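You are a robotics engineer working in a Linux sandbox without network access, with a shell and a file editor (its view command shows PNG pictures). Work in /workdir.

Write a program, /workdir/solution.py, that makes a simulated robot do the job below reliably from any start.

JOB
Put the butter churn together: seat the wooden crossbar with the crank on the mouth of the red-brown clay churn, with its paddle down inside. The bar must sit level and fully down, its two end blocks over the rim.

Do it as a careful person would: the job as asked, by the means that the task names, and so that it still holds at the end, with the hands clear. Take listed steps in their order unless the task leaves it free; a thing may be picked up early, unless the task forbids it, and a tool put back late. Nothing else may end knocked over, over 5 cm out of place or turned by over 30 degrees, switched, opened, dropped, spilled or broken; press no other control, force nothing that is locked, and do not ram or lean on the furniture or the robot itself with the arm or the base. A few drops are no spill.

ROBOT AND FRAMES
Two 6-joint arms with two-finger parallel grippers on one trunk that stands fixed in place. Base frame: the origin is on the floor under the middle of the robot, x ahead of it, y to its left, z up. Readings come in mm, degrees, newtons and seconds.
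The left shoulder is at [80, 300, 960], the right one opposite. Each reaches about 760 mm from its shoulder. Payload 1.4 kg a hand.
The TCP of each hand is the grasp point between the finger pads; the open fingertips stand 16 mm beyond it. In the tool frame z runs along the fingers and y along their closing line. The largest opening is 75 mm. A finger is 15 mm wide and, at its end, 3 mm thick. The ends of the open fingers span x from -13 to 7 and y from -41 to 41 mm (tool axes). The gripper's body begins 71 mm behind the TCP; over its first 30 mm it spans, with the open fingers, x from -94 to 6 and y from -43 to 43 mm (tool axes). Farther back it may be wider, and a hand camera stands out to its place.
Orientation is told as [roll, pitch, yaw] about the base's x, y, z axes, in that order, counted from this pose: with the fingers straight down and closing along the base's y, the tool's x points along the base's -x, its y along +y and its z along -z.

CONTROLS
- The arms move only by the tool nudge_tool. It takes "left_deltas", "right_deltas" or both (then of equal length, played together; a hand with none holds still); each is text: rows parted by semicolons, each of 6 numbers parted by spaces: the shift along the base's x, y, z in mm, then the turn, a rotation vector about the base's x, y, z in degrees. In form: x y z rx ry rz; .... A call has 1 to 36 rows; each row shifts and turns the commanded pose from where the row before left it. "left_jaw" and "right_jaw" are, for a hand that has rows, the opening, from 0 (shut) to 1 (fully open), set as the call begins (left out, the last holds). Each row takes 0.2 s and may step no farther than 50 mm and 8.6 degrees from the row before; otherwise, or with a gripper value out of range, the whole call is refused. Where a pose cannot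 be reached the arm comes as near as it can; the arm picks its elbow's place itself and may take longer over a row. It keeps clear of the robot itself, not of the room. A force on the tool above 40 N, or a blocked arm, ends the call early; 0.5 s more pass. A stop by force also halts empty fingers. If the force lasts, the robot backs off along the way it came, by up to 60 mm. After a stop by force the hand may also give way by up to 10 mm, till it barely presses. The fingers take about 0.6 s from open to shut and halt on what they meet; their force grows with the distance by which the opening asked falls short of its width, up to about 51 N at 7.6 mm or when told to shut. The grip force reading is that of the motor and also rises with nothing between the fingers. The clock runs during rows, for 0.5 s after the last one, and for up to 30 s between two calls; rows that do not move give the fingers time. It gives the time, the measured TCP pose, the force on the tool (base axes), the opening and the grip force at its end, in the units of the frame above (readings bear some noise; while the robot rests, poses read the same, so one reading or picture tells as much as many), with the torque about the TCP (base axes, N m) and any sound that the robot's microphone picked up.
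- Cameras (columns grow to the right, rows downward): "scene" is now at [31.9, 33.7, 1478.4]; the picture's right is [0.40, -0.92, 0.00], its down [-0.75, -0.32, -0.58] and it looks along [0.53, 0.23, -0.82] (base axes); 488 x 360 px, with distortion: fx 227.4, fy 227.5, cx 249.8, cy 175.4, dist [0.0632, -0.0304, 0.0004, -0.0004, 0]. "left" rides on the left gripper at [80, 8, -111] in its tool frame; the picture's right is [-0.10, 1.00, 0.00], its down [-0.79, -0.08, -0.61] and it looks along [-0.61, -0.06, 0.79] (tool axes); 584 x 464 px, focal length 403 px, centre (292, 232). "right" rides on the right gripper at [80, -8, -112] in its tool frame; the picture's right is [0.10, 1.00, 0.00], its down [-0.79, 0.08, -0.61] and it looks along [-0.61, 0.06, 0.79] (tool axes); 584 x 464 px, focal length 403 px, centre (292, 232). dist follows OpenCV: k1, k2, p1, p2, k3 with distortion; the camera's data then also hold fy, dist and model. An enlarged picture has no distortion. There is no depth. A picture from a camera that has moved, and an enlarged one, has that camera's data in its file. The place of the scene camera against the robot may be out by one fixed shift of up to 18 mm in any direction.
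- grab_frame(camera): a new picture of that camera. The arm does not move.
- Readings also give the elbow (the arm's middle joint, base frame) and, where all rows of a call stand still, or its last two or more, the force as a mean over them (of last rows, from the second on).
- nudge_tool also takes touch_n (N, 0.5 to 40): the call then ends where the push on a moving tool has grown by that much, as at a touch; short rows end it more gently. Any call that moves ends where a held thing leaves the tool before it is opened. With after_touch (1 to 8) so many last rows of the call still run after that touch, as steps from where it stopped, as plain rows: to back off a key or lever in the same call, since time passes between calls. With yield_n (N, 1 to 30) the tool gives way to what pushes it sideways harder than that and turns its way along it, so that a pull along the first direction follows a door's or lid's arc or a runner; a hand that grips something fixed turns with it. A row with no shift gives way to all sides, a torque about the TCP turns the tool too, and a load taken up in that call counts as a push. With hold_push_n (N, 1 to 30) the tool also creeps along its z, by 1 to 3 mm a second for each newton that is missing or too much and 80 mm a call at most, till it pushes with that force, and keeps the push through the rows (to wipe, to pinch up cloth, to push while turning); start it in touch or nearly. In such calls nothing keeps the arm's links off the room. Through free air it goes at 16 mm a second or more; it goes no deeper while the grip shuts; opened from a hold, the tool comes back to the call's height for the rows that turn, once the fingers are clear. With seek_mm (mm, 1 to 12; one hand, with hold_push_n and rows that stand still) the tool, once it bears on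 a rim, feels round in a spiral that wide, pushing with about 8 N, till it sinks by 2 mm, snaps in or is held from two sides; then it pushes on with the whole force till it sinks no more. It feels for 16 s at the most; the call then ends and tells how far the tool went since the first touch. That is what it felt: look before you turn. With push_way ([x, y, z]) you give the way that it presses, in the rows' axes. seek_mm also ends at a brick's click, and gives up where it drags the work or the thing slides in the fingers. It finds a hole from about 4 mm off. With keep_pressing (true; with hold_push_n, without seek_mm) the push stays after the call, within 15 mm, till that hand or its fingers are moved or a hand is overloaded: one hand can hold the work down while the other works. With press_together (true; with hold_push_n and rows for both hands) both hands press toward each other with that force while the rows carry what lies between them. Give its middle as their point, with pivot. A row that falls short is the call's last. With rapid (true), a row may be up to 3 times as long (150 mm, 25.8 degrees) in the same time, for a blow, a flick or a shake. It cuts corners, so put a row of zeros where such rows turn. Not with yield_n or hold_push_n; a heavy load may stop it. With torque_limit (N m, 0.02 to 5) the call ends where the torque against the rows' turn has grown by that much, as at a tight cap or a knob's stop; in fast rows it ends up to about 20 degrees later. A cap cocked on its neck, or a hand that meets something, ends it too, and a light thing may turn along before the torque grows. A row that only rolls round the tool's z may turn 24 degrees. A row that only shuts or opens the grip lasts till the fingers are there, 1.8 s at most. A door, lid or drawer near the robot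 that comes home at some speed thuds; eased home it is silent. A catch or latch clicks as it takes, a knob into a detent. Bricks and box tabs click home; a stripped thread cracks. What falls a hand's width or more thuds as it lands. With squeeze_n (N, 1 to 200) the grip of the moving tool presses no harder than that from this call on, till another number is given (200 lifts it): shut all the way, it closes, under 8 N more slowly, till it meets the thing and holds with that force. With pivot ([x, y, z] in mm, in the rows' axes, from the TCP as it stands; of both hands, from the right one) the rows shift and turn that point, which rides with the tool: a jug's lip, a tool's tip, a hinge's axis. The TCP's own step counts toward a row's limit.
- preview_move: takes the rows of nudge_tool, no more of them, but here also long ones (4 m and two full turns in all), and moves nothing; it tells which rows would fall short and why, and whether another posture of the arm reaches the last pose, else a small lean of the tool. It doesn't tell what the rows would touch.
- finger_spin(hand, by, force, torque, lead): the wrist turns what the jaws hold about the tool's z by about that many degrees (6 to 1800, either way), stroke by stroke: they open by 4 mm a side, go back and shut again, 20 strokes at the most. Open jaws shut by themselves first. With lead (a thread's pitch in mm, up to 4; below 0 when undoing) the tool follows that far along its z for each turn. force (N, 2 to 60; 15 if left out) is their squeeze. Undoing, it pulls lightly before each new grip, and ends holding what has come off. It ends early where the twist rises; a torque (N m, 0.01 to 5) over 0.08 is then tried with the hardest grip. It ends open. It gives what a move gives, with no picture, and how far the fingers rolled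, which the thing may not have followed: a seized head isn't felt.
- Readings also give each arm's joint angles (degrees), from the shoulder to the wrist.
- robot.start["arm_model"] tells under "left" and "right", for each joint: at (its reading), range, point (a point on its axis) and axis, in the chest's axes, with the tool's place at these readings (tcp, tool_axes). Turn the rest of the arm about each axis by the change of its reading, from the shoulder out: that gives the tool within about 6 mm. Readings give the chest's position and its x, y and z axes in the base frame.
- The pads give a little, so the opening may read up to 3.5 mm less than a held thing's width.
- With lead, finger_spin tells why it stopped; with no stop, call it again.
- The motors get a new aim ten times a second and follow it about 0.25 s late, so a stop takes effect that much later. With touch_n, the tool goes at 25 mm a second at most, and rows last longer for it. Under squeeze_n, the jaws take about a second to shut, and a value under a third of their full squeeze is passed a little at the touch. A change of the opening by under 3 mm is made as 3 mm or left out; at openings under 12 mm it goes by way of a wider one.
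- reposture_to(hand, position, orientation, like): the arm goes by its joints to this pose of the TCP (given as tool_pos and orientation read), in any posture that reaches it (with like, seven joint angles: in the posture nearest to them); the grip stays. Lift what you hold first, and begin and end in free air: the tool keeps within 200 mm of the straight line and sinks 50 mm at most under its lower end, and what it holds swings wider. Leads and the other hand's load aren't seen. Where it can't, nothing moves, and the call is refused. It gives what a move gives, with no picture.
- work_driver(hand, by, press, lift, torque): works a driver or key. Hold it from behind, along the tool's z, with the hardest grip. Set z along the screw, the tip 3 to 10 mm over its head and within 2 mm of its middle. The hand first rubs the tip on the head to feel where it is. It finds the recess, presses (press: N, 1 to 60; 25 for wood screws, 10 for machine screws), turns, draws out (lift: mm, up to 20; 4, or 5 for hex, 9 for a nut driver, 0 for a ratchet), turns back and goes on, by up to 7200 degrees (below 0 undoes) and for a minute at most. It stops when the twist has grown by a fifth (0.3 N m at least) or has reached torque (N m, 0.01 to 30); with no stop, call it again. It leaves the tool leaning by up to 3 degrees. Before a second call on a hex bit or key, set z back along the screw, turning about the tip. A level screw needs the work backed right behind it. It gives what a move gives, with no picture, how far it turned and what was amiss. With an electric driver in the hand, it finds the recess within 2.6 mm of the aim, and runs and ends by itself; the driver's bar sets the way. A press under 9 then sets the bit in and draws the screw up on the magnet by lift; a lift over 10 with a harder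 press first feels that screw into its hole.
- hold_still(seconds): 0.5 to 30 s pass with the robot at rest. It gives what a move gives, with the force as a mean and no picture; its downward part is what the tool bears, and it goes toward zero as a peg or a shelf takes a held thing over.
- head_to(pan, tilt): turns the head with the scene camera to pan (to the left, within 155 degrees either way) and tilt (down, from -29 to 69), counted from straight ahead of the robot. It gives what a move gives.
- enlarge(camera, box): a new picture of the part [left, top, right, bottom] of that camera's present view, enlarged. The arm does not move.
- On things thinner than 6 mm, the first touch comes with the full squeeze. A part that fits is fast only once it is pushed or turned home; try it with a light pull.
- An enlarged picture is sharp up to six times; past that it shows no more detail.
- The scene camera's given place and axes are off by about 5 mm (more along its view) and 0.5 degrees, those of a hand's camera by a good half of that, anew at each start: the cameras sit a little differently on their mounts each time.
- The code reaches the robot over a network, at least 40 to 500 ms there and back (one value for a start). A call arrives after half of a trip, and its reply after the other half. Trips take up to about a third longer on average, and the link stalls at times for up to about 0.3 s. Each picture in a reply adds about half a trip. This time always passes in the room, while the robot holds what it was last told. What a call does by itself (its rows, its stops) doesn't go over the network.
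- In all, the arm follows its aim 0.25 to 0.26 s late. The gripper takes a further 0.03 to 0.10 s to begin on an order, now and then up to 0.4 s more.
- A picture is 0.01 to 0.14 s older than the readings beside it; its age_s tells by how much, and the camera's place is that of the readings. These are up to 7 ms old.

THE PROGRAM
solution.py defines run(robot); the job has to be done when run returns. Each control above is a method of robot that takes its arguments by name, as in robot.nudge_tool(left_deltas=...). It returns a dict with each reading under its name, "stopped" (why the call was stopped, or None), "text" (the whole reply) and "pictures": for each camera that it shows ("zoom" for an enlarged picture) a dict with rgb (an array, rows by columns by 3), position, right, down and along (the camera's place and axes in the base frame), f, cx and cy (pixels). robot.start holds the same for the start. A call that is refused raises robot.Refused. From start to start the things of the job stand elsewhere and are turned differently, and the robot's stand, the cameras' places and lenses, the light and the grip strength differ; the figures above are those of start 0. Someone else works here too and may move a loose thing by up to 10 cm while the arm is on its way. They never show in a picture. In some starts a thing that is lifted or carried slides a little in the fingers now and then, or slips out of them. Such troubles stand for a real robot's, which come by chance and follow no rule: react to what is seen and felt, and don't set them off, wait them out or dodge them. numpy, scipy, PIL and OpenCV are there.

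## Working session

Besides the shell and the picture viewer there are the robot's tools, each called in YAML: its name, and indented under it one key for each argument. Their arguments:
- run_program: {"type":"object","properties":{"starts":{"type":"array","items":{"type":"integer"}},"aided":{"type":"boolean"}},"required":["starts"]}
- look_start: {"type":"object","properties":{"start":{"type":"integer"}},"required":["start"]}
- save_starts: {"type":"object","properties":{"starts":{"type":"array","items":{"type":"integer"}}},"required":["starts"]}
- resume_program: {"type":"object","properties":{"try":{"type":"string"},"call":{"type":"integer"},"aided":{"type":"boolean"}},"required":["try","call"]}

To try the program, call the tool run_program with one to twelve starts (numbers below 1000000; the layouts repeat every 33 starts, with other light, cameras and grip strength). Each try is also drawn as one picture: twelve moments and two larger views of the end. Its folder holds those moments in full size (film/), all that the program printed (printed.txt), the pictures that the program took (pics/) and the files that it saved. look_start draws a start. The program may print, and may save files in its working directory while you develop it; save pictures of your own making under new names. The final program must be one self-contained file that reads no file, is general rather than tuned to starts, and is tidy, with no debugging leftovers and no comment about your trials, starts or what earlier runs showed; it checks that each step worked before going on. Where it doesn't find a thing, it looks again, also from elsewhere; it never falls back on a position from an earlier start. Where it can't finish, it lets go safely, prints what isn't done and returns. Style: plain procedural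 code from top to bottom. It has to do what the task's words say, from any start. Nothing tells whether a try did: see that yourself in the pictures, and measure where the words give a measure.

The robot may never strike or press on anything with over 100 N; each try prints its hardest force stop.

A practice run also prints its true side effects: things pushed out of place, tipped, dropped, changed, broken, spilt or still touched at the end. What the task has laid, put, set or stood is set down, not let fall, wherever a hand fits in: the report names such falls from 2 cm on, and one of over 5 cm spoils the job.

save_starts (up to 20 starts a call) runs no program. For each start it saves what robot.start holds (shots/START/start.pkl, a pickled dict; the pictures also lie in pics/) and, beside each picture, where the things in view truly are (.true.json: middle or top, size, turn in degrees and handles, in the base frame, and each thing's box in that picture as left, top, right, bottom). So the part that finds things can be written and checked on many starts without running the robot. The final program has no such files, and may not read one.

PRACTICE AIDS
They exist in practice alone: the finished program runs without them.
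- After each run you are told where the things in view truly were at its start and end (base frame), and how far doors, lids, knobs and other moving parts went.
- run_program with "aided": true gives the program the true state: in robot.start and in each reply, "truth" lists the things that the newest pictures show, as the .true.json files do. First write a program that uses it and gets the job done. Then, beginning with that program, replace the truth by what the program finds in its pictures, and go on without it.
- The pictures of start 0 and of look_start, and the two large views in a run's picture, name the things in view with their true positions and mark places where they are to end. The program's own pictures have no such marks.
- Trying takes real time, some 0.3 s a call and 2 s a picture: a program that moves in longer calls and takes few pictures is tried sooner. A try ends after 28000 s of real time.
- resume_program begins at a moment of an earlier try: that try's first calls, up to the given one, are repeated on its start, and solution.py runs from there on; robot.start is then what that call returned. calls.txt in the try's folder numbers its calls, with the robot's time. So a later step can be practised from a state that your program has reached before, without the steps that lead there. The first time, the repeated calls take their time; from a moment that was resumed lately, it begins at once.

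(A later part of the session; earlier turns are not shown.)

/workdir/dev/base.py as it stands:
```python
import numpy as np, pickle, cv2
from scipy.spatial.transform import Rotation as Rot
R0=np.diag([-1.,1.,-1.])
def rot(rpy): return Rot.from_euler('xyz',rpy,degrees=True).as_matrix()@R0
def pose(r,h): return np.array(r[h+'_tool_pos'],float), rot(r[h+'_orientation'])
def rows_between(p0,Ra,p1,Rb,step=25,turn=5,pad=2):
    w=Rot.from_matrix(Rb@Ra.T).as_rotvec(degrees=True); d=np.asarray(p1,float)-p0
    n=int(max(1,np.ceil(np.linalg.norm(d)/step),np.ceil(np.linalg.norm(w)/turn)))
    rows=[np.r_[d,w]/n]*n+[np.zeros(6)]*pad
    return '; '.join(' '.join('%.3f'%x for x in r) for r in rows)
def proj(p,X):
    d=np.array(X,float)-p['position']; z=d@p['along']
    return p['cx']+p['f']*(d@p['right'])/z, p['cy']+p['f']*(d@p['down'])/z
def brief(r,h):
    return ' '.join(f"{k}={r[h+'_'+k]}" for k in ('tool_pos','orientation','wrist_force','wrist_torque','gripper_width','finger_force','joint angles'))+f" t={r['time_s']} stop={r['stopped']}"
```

run_program:
  starts: [0]
  aided: true

```text
start 0: the program ran to its end; ended at 31 s after 23 calls; force stops 0; side effects: none; picture: runs/005_start0/film.png
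truly, at the start (base frame, mm): churn crossbar middle [630.0, 150.0, 933.0], turned -180.0 degrees; churn crank middle [609.0, 150.0, 905.0], turned to 0.0 degrees (shut 0.0, open 360.0); butter churn middle [655.0, -36.0, 876.0], turned 105.0 degrees; linen top drawer middle [671.0, -400.0, 606.0], slid to 0.0 (shut 0.0, open 360.0); batter cup middle [799.0, 320.0, 838.0], turned 170.0 degrees; beetroot middle [800.0, -280.0, 826.0], turned -24.0 degrees; peanut bowl middle [821.0, -411.0, 821.0], turned -36.0 degrees
truly, at the end (base frame, mm): churn crossbar middle [630.0, 150.0, 933.0], turned -180.0 degrees; butter churn middle [655.0, -36.0, 876.0], turned 105.0 degrees; beetroot middle [800.0, -280.0, 826.0], turned -24.0 degrees; churn crank middle [609.0, 150.0, 905.0], turned to 0.0 degrees (shut 0.0, open 360.0); coconut half middle [850.0, -140.0, 826.0], turned -180.0 degrees; linen top drawer middle [671.0, -400.0, 606.0], slid to 0.0 (shut 0.0, open 360.0)
truly, parts that move: churn crank turns from 0 (shut) to 360 (open) degrees: 0 at the start, 0 to 0 on the way, 0 at the end; linen top drawer slides from 0 (shut) to 360 (open) mm: 0 at the start, 0 to 0 on the way, 0 at the end
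gles=[25.5, 11.7, 0.0, 114.0, 22.4, 104.2, 21.6] t=8.3 stop=None []
[440, 150, 870] [0, -45, 0] -> tool_pos=[440.6, 150.2, 870.5] orientation=[-0.4, -44.9, 0.4] wrist_force=[1.0, 0.0, 1.0] wrist_torque=[-0.03, 0.01, 0.01] gripper_width=75.0 finger_force=0.0 joint angles=[26.9, 11.7, 0.0, 126.8, -0.2, 108.5, 20.1] t=10.4 stop=None []
[430, 300, 1000] [0, -20, 0] -> tool_pos=[429.7, 302.2, 999.0] orientation=[0.0, -20.2, 0.4] wrist_force=[-5.2, -0.7, -3.3] wrist_torque=[0.0, -0.03, 0.05] gripper_width=75.0 finger_force=0.0 joint angles=[-0.3, 12.5, 0.0, 86.3, 61.1, 90.1, 0.1] t=13.5 stop=None []
[520, 330, 960] [0, -20, -50] -> tool_pos=[519.3, 329.5, 962.1] orientation=[0.3, -20.2, -50.0] wrist_force=[-10.6, -1.7, -4.9] wrist_torque=[-0.02, -0.02, 0.0] gripper_width=75.0 finger_force=0.0 joint angles=[-5.3, 38.8, 0.0, 55.8, 73.2, 73.7, -53.5] t=16.6 stop=None []
[600, 330, 950] [0, -25, -80] -> tool_pos=[551.0, 329.7, 960.8] orientation=[0.3, -22.2, -62.0] wrist_force=[-9.0, -1.3, -2.2] wrist_torque=[0.04, -0.06, 0.06] gripper_width=75.0 finger_force=0.0 joint angles=[-5.8, 54.9, 0.0, 27.4, 88.6, 69.6, -66.1] t=18.3 stop=None []
[600, 330, 1080] [0, 0, -80] -> tool_pos=[549.6, 330.0, 953.1] orientation=[-0.3, -21.5, -61.7] wrist_force=[-2.9, -0.9, -2.3] wrist_torque=[0.0, -0.03, 0.01] gripper_width=75.0 finger_force=0.1 joint angles=[-5.7, 54.4, 0.0, 29.9, 87.4, 70.0, -66.0] t=19.6 stop=None []
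[630, 150, 1100] [0, 20, 0] -> tool_pos=[552.8, 297.9, 958.7] orientation=[-0.6, -17.9, -48.1] wrist_force=[-7.0, 0.2, -3.1] wrist_torque=[0.01, -0.03, -0.05] gripper_width=75.0 finger_force=0.1 joint angles=[-0.7, 56.9, 0.0, 23.9, 87.7, 76.2, -47.5] t=21.5 stop=None []
[430, 300, 1080] [0, 0, 0] -> tool_pos=[357.2, 448.4, 938.7] orientation=[16.7, -30.1, -54.8] wrist_force=[2.7, 0.9, -0.4] wrist_torque=[0.06, -0.01, 0.15] gripper_width=75.0 finger_force=0.1 joint angles=[-33.5, -2.3, 0.0, 118.8, 43.5, 61.8, -78.7] t=25.1 stop=None []
[430, -200, 1000] [0, -20, 30] -> tool_pos=[430.2, -201.8, 995.1] orientation=[0.0, -19.3, 29.5] wrist_force=[0.3, 0.1, -1.4] wrist_torque=[-0.01, -0.08, -0.04] gripper_width=75.0 finger_force=0.2 joint angles=[14.3, 16.6, 0.0, 81.8, 62.9, 85.0, -14.4] t=28.2 stop=None []
[430, -200, 900] [0, -40, 35] -> tool_pos=[430.6, -200.9, 898.1] orientation=[0.2, -39.2, 34.8] wrist_force=[2.8, 1.1, 0.7] wrist_torque=[-0.05, 0.1, -0.07] gripper_width=75.0 finger_force=0.0 joint angles=[10.5, 5.7, 0.0, 123.6, 14.1, 74.8, -19.2] t=30.7 stop=None []
```

```bash
cd /workdir; head -30 runs/005_start0/printed.txt; python3 -c "
import pickle,numpy as np
from PIL import Image
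o=pickle.load(open('runs/005_start0/explore.pkl','rb'))
ims=[list(r['pictures'].values())[0]['rgb'][::-1,::-1] for r in o]
print(len(ims))
ims=ims[:5]+ims[7:]+[ims[5]]*2
Image.fromarray(np.vstack([np.hstack(ims[:3]),np.hstack(ims[3:6]),np.hstack(ims[6:9])])).save('pics/a.png')
"
```

```text
[396, 300, 1000] [0, 0, 0] -> tool_pos=[393.9, 301.0, 996.5] orientation=[0.2, 0.7, -0.2] wrist_force=[-2.1, 1.2, -2.0] wrist_torque=[0.03, -0.03, -0.07] gripper_width=75.0 finger_force=0.1 joint angles=[-0.1, 25.0, 0.0, 70.3, 85.4, 90.2, -0.3] t=3.5 stop=None []
time_s: 3.5
left_tool_pos: [393.9, 301.0, 996.5]
left_orientation: [0.2, 0.7, -0.2]
left_wrist_force: [-2.1, 1.2, -2.0]
left_mean force: [-3.91, 1.06, -2.82]
left_wrist_torque: [0.03, -0.03, -0.07]
left_gripper_width: 75.0
left_finger_force: 0.1
left_joint angles: [-0.1, 25.0, 0.0, 70.3, 85.4, 90.2, -0.3]
left_elbow: [191.2, 300.0, 1199.1]
right_tool_pos: [393.4, -300.0, 884.4]
right_orientation: [-0.4, 0.9, 0.4]
right_wrist_force: [-0.6, -0.5, 0.7]
right_mean force: [0.12, 0.25, 0.19]
right_wrist_torque: [0.01, -0.01, -0.02]
right_gripper_width: 75.0
right_finger_force: 0.1
right_joint angles: [0.2, 26.9, 0.0, 93.4, 60.7, 90.4, -0.2]
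right_elbow: [199.0, -299.0, 1195.1]
left joints allow a turn about the tool's z of: [120.0, -120.0]
chest position: [0.2, -0.0, 959.9]
chest axes: [[1.0, 0.0, 0.0], [0.0, 1.0, 0.0], [0.0, 0.0, 1.0]]
head pan, tilt: [4.9, 45.0]
[430, 150, 1000] [0, -20, 0] -> tool_pos=[428.9, 150.5, 997.8] orientation=[-0.2, -19.7, -0.4] wrist_force=[0.5, 0.3, 1.2] wrist_torque=[-0.01, 0.01, -0.03] gripper_width=75.0 finger_force=0.1 joint angles=[22.8, 20.1, 0.0, 76.5, 65.0, 97.2, 21.2] t=6.1 stop=None []
[430, 150, 900] [0, -35, 0] -> tool_pos=[431.1, 150.5, 899.6] orientation=[-0.1, -34.6, 0.2] wrist_force=[1.1, -0.4, 0.0] wrist_torque=[-0.03, 0.01, -0.05] gripper_width=75.0 finger_force=0.2 joint angles=[25.5, 11.7, 0.0, 114.0, 22.4, 104.2, 21.6] t=8.3 stop=None []
[440, 150, 870] [0, -45, 0] -> tool_pos=[440.6, 150.2, 870.5] orientation=[-0.4, -44.9, 0.4] wrist_force=[1.0, 0.0, 1.0] wrist_torque=[-0.03, 0.01, 0.01] gripper_width=75.0 finger_force=0.0 joint angles=[26.9, 11.7, 0.0, 126.8, -0.2, 108.5, 20.1] t=10.4 stop=None []
[430, 300, 1000] [0, -20, 0] -> tool_pos=[429.7, 302.2, 999.0] orientation=[0.0, -20.2, 0.4] wrist_force=[-5.2, -0.7, -3.3] wrist_torque=[0.0, -0.03, 0.05] gripper_width=75.0 finger_force=0.0 joint angles=[-0.3, 12.5, 0.0, 86.3, 61.1, 90.1, 0.1] t=13.5 stop=None []
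[520, 330, 960] [0, -20, -50] -> tool_pos=[519.3, 329.5, 962.1] orientation=[0.3, -20.2, -50.0] wrist_force=[-10.6, -1.7, -4.9] wrist_torque=[-0.02, -0.02, 0.0] gripper_width=75.0 finger_force=0.0 joint angles=[-5.3, 38.8, 0.0, 55.8, 73.2, 73.7, -53.5] t=16.6 stop=None []
[600, 330, 950] [0, -25, -80] -> tool_pos=[551.0, 329.7, 960.8] orientation=[0.3, -22.2, -62.0] wrist_force=[-9.0, -1.3, -2.2] wrist_torque=[0.04, -0.06, 0.06] gripper_width=75.0 finger_force=0.0 joint angles=[-5.8, 54.9, 0.0, 27.4, 88.6, 69.6, -66.1] t=18.3 stop=None []
10
```

View /workdir/pics/a.png

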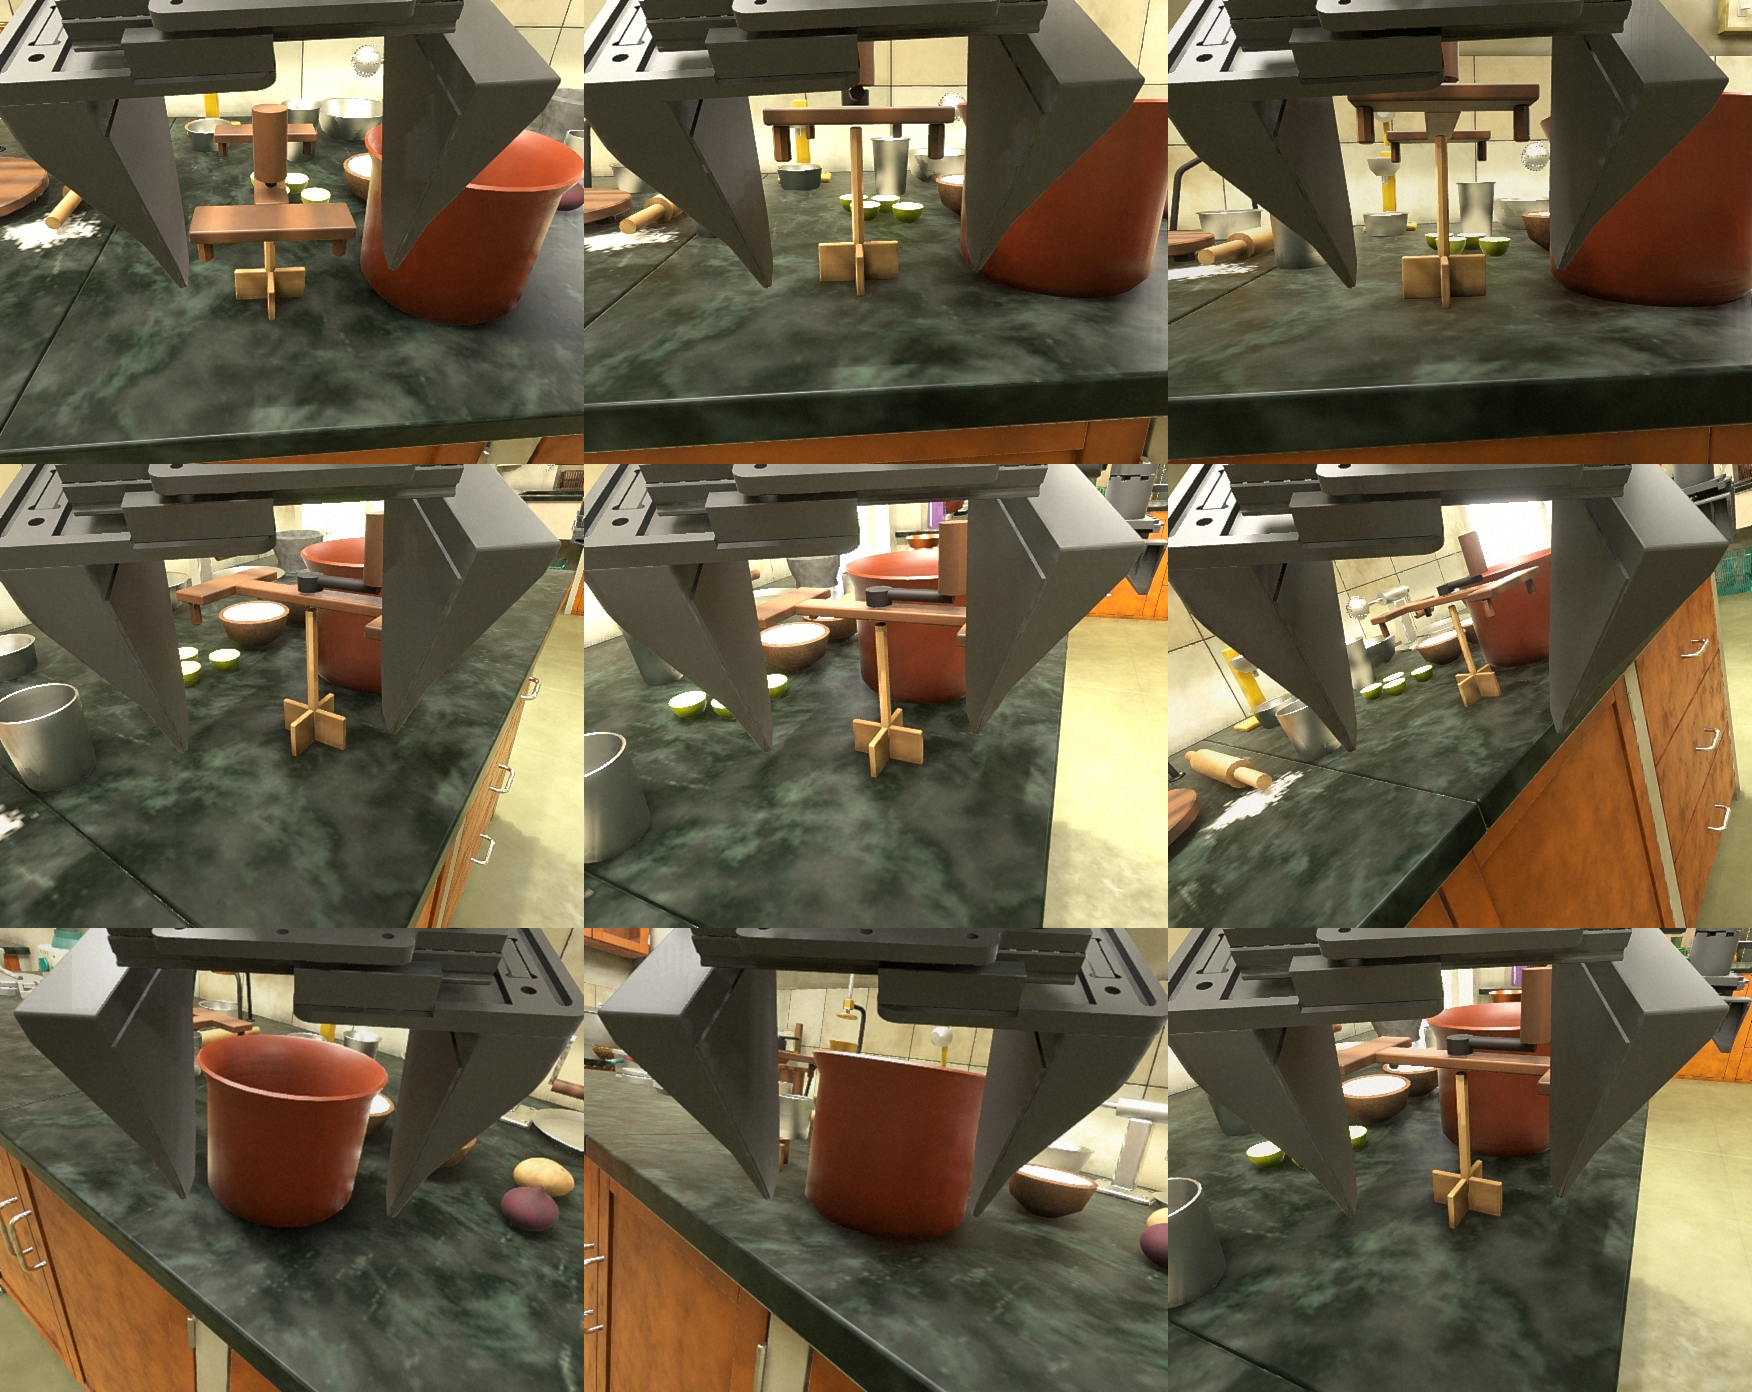

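```bash
cd /workdir; cat > dev/kin.py <<'EOF'
import numpy as np, pickle
from scipy.spatial.transform import Rotation as Rot
from scipy.optimize import least_squares
R0=np.diag([-1.,1.,-1.])
def rot(rpy): return Rot.from_euler('xyz',rpy,degrees=True).as_matrix()@R0
st=pickle.load(open('/workdir/shots/0/start.pkl','rb'))
AM=st['arm_model']; CH=np.array([0,0,960.])
J=[0,1,3,4,5,6]
def fk(h,q):
    m=AM[h]; R=np.eye(3); t=np.zeros(3); pts=[]
    for k,j in enumerate(J):
        a=np.array(m['axis'][j]); p=np.array(m['point'][j])
        pts.append(R@p+t+CH)
        Rj=Rot.from_rotvec(a/np.linalg.norm(a)*np.radians(q[k]-m['at'][j])).as_matrix()
        t=t+R@(p-Rj@p); R=R@Rj
    return R@np.array(m['tcp'])+t+CH, R@np.array(m['tool_axes']).T, pts
def ik(h,p,R,q0=None):
    m=AM[h]; lo=np.array([m['range'][j][0] for j in J]); hi=np.array([m['range'][j][1] for j in J])
    if q0 is None: q0=np.array([m['at'][j] for j in J])
    def res(q):
        a,B,_=fk(h,q); return np.r_[a-p,5*Rot.from_matrix(B@R.T).as_rotvec(degrees=True)]
    s=least_squares(res,q0,bounds=(lo,hi))
    return s.x,np.linalg.norm(s.fun),min((s.x-lo).min(),(hi-s.x).min())
if __name__=='__main__':
    print(fk('left',[22.8, 20.1,76.5, 65.0, 97.2, 21.2])[0])
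    for h,p in (('left',[630,150,943]),('left',[680,100,943]),('left',[715,100,943]),('left',[655,-36,1110]),('left',[600,-240,1110]),('left',[650,-230,970]),('left',[712,-30,1110]),('right',[680,200,943]),('right',[680,200,1110]),('right',[630,150,943]),('right',[630,150,1110]),('right',[650,-230,1110]),('right',[712,-30,1110])):
        print(h,p)
        for pit in (0,-15,-30,-45,-60,-75,-90):
            q,e,mg=ik(h,np.array(p),rot([0,pit,0])); print('   ',pit,q.round(0),round(e,1),round(mg,1))
EOF
python3 dev/kin.py; python3 -c "
import pickle,numpy as np
from PIL import Image
o=pickle.load(open('runs/005_start0/explore.pkl','rb'))
ims=[np.ascontiguousarray(list(r['pictures'].values())[0]['rgb'][::-1,::-1]) for r in o]
def cr(i,x,y): return np.array(Image.fromarray(ims[i][y:y+240,x:x+240]).resize((840,840),Image.BICUBIC))
Image.fromarray(np.vstack([np.hstack([cr(0,150,90),cr(2,150,70)]),np.hstack([cr(3,160,60),cr(4,160,80)])])).save('pics/a.png')
"
```

```text
[428.99670577 150.38494418 997.79112217]
left [630, 150, 943]
    0 [14. 68. 14. 85. 90. 14.] 106.9 3.0
    -15 [15. 67. 14. 77. 94. 14.] 60.8 10.9
    -30 [16. 66. 14. 69. 98. 14.] 14.0 11.7
    -45 [ 17.  44.  61.  31. 102.  12.] 0.0 56.6
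    -60 [ 19.  34.  87.   0. 106.   9.] 0.0 72.0
    -75 [ 20.  32. 103. -30. 109.   5.] 0.0 58.1
    -90 [ 20.  38. 112. -60. 110.  -0.] 0.0 28.2
left [680, 100, 943]
    0 [17. 69. 14. 78. 90. 18.] 151.0 10.4
    -15 [18. 69. 14. 69. 94. 17.] 104.9 11.7
    -30 [19. 69. 14. 61. 99. 16.] 58.5 11.7
    -45 [ 21.  70.  14.  52. 104.  15.] 12.6 11.7
    -60 [ 22.  50.  59.  12. 109.  11.] 0.0 57.4
    -75 [ 23.  45.  81. -20. 112.   6.] 0.0 65.8
    -90 [ 24.  48.  91. -50. 114.  -0.] 0.0 38.3
left [715, 100, 943]
    0 [16. 70. 14. 74. 90. 17.] 175.1 11.8
    -15 [17. 70. 14. 65. 94. 16.] 128.6 11.7
    -30 [18. 70. 14. 57. 99. 15.] 82.1 11.7
    -45 [ 19.  71.  14.  47. 103.  13.] 36.3 11.8
    -60 [ 21.  63.  36.  23. 108.  11.] 0.0 33.6
    -75 [ 22.  53.  67. -14. 111.   6.] 0.0 65.0
    -90 [ 22.  55.  79. -44. 112.  -0.] 0.0 44.4
left [655, -36, 1110]
    0 [27. 57. 14. 80. 89. 30.] 228.5 7.7
    -15 [29. 56. 14. 73. 97. 28.] 186.5 11.7
    -30 [ 31.  56.  14.  64. 105.  24.] 143.3 11.7
    -45 [ 33.  57.  14.  55. 112.  21.] 99.7 11.7
    -60 [ 35.  59.  14.  45. 119.  16.] 56.4 11.7
    -75 [ 37.  61.  14.  31. 125.  10.] 14.8 11.7
    -90 [ 38.  49.  50.  -9. 128.  -0.] 0.0 48.0
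left [600, -240, 1110]
    0 [42. 60. 14. 71. 89. 48.] 275.0 11.8
    -15 [ 45.  60.  14.  64. 101.  42.] 240.7 11.7
    -30 [ 47.  60.  14.  56. 111.  36.] 204.4 11.7
    -45 [ 50.  62.  14.  46. 121.  29.] 167.3 11.7
    -60 [ 52.  64.  14.  34. 130.  21.] 130.3 11.7
    -75 [ 54.  68.  14.  18. 136.  10.] 95.7 11.7
    -90 [ 55.  72.  14.  -2. 140.  -3.] 68.3 11.7
left [650, -230, 970]
    0 [40. 71. 14. 63. 90. 44.] 252.5 11.8
    -15 [ 42.  71.  14.  56. 100.  39.] 216.3 11.8
    -30 [ 44.  72.  14.  48. 109.  34.] 179.8 11.7
    -45 [ 46.  74.  14.  38. 118.  29.] 144.0 11.7
    -60 [ 48.  77.  14.  25. 126.  21.] 110.4 11.7
    -75 [ 50.  80.  14.   9. 133.  12.] 81.7 11.7
    -90 [ 51.  85.  14. -12. 136.  -1.] 63.8 11.7
left [712, -30, 1110]
    0 [25. 59. 14. 74. 89. 28.] 259.9 11.7
    -15 [27. 58. 14. 66. 97. 25.] 216.6 11.8
    -30 [ 28.  59.  14.  58. 103.  21.] 172.5 11.8
    -45 [ 30.  60.  14.  48. 110.  18.] 128.5 11.7
    -60 [ 32.  62.  14.  37. 115.  13.] 85.7 11.7
    -75 [ 33.  64.  14.  24. 120.   7.] 45.7 11.7
    -90 [ 34.  69.  14.   6. 123.  -0.] 12.1 11.7
right [680, 200, 943]
    0 [37. 73. 14. 61. 90. 41.] 249.8 11.8
    -15 [39. 73. 14. 54. 99. 36.] 212.0 11.8
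    -30 [ 41.  74.  14.  45. 108.  32.] 174.3 11.8
    -45 [ 43.  76.  14.  35. 116.  27.] 137.8 11.8
    -60 [ 45.  79.  14.  23. 124.  20.] 104.1 11.8
    -75 [ 46.  83.  14.   7. 130.  11.] 76.2 11.8
    -90 [ 47.  88.  14. -14. 133.  -0.] 59.9 11.8
right [680, 200, 1110]
    0 [37. 61. 14. 66. 89. 42.] 299.2 11.8
    -15 [39. 61. 14. 59. 99. 36.] 261.4 11.8
    -30 [ 41.  62.  14.  51. 109.  30.] 222.4 11.8
    -45 [ 43.  64.  14.  41. 117.  24.] 183.4 11.8
    -60 [ 45.  66.  14.  29. 124.  16.] 145.6 11.8
    -75 [ 46.  69.  14.  14. 129.   8.] 111.5 11.8
    -90 [ 47.  73.  14.  -3. 131.  -3.] 85.2 11.8
right [630, 150, 943]
    0 [36. 71. 14. 69. 90. 39.] 199.1 11.8
    -15 [38. 71. 14. 62. 99. 36.] 160.7 11.8
    -30 [ 40.  72.  14.  54. 108.  33.] 122.1 11.8
    -45 [ 43.  73.  14.  45. 117.  29.] 84.2 11.8
    -60 [ 45.  76.  14.  32. 126.  23.] 48.1 11.8
    -75 [ 47.  80.  14.  15. 134.  14.] 16.2 11.8
    -90 [ 48.  79.  30. -19. 138.   0.] 0.0 27.7
right [630, 150, 1110]
    0 [36. 59. 14. 75. 89. 40.] 253.2 11.8
    -15 [38. 58. 14. 68. 99. 36.] 215.2 11.8
    -30 [ 40.  59.  14.  60. 109.  31.] 175.6 11.8
    -45 [ 43.  60.  14.  50. 117.  26.] 135.3 11.8
    -60 [ 45.  62.  14.  39. 125.  19.] 95.4 11.8
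    -75 [ 47.  65.  14.  24. 132.  10.] 57.5 11.8
    -90 [ 48.  70.  14.   4. 136.  -1.] 25.8 11.8
right [650, -230, 1110]
    0 [ 6. 52. 18. 88. 90.  7.] 176.0 0.0
    -15 [ 7. 52. 14. 83. 92.  6.] 129.3 5.2
    -30 [ 7. 51. 14. 75. 94.  6.] 81.6 11.8
    -45 [ 8. 51. 14. 66. 96.  5.] 33.4 11.8
    -60 [ 9. 36. 45. 39. 97.  4.] 0.0 43.4
    -75 [ 9. 23. 78.  4. 99.  2.] 0.0 76.2
    -90 [  9.  20.  97. -26.  99.   0.] 0.0 61.7
right [712, -30, 1110]
    0 [21. 58. 14. 77. 89. 23.] 244.7 10.8
    -15 [22. 57. 14. 69. 96. 21.] 200.0 11.8
    -30 [ 24.  57.  14.  61. 101.  18.] 154.5 11.8
    -45 [ 25.  58.  14.  51. 107.  15.] 109.1 11.8
    -60 [ 27.  60.  14.  41. 112.  12.] 64.7 11.8
    -75 [ 28.  62.  14.  28. 116.   7.] 22.8 11.8
    -90 [ 29.  53.  42.  -5. 119.   0.] 0.0 39.9
```

View /workdir/pics/a.png

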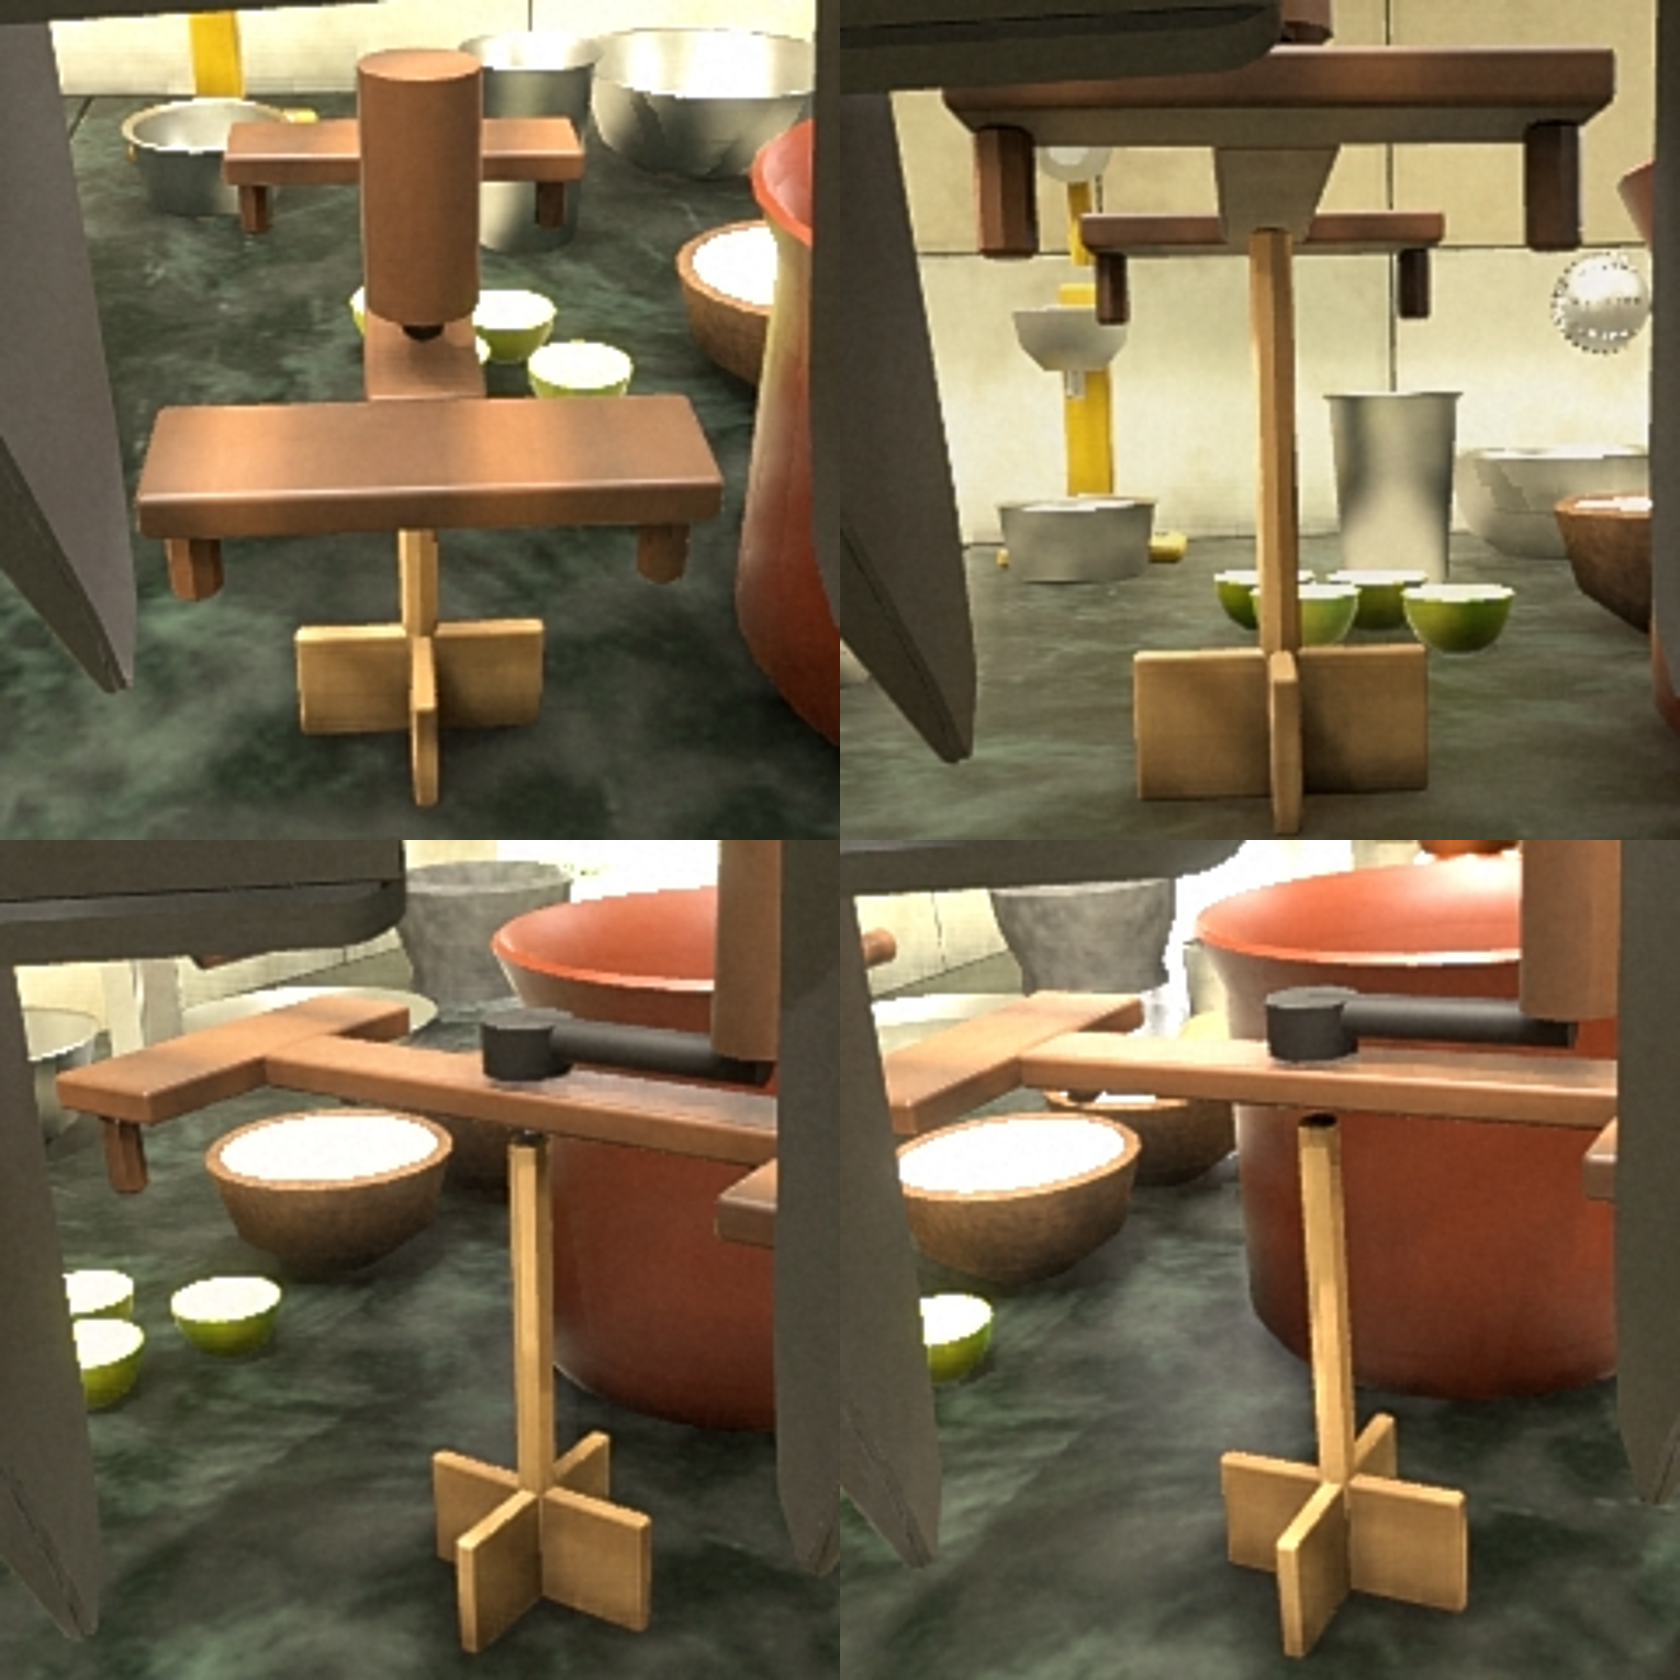

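```bash
cd /workdir; cat > dev/reach.py <<'EOF'
import sys; sys.path.insert(0,'/workdir/dev')
from kin import *
import json
for pit in (-45,-60,-70,-80,-90,-100,-110):
    o=[]
    for z in (989,1020,1060,1120,1170):
        q,e,mg=ik('left',np.array([900,300,z]),rot([0,pit,0]))
        lo,hi=400,900
        for _ in range(10):
            m=(lo+hi)/2
            q,e,mg=ik('left',np.array([m,300,z]),rot([0,pit,0]))
            if e<0.3: lo=m
            else: hi=m
        o.append(round(lo-60))
    print(pit,o)
for s in range(33):
    t=json.load(open(f'shots/{s}/pics/000_scene.true.json'))['things']
    o={x['name']:x for x in t}
    hd=np.array(o['churn crank']['handles'][0][:2]); c=np.array(o['butter churn']['centre'][:2])
    L=np.array([60,300]);R=np.array([60,-300])
    print(s,'L pick %.0f place %.0f | R pick %.0f place %.0f'%(np.linalg.norm(hd-L),np.linalg.norm(c-L)-57,np.linalg.norm(hd-R),np.linalg.norm(c-R)-46))
EOF
python3 dev/reach.py
```

```text
-45 [621, 605, 578, 528, 472]
-60 [687, 674, 653, 613, 568]
-70 [724, 714, 696, 662, 625]
-80 [753, 745, 731, 704, 673]
-90 [772, 766, 756, 735, 710]
-100 [779, 777, 771, 755, 736]
-110 [777, 777, 774, 763, 749]
0 L pick 532 place 626 | R pick 680 place 605
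1 L pick 532 place 630 | R pick 680 place 488
2 L pick 548 place 621 | R pick 648 place 555
3 L pick 580 place 636 | R pick 718 place 567
4 L pick 520 place 558 | R pick 714 place 512
5 L pick 595 place 698 | R pick 688 place 595
6 L pick 548 place 609 | R pick 648 place 503
7 L pick 580 place 711 | R pick 718 place 547
8 L pick 532 place 621 | R pick 680 place 585
9 L pick 532 place 633 | R pick 680 place 584
10 L pick 580 place 653 | R pick 718 place 632
11 L pick 532 place 694 | R pick 680 place 501
12 L pick 548 place 717 | R pick 648 place 508
13 L pick 532 place 605 | R pick 680 place 477
14 L pick 548 place 575 | R pick 648 place 512
15 L pick 548 place 645 | R pick 648 place 569
16 L pick 569 place 629 | R pick 751 place 566
17 L pick 532 place 626 | R pick 680 place 552
18 L pick 548 place 607 | R pick 648 place 511
19 L pick 532 place 622 | R pick 680 place 573
20 L pick 548 place 683 | R pick 648 place 573
21 L pick 532 place 674 | R pick 680 place 475
22 L pick 532 place 648 | R pick 680 place 498
23 L pick 548 place 682 | R pick 648 place 555
24 L pick 548 place 735 | R pick 648 place 545
25 L pick 580 place 696 | R pick 718 place 540
26 L pick 548 place 699 | R pick 648 place 491
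27 L pick 580 place 657 | R pick 718 place 540
28 L pick 580 place 657 | R pick 718 place 576
29 L pick 580 place 709 | R pick 718 place 532
30 L pick 532 place 684 | R pick 680 place 497
31 L pick 595 place 682 | R pick 688 place 535
32 L pick 580 place 674 | R pick 718 place 660
```

```bash
cd /workdir; python3 -c "
import pickle,numpy as np,json,sys
sys.path.insert(0,'dev')
from base import proj
from PIL import Image
ims=[]
for s in range(32):
    p=pickle.load(open(f'shots/{s}/start.pkl','rb'))['pictures']['scene']
    u,v=proj(p,[640,0,900]); u=int(u);v=int(v)
    im=Image.fromarray(p['rgb']).crop((u-110,v-65,u+110,v+55)).resize((440,240),Image.BICUBIC)
    ims.append(np.array(im))
Image.fromarray(np.vstack([np.hstack(ims[i:i+4]) for i in range(0,32,4)])).save('pics/a.png')
"
```

```text
(no output)
```

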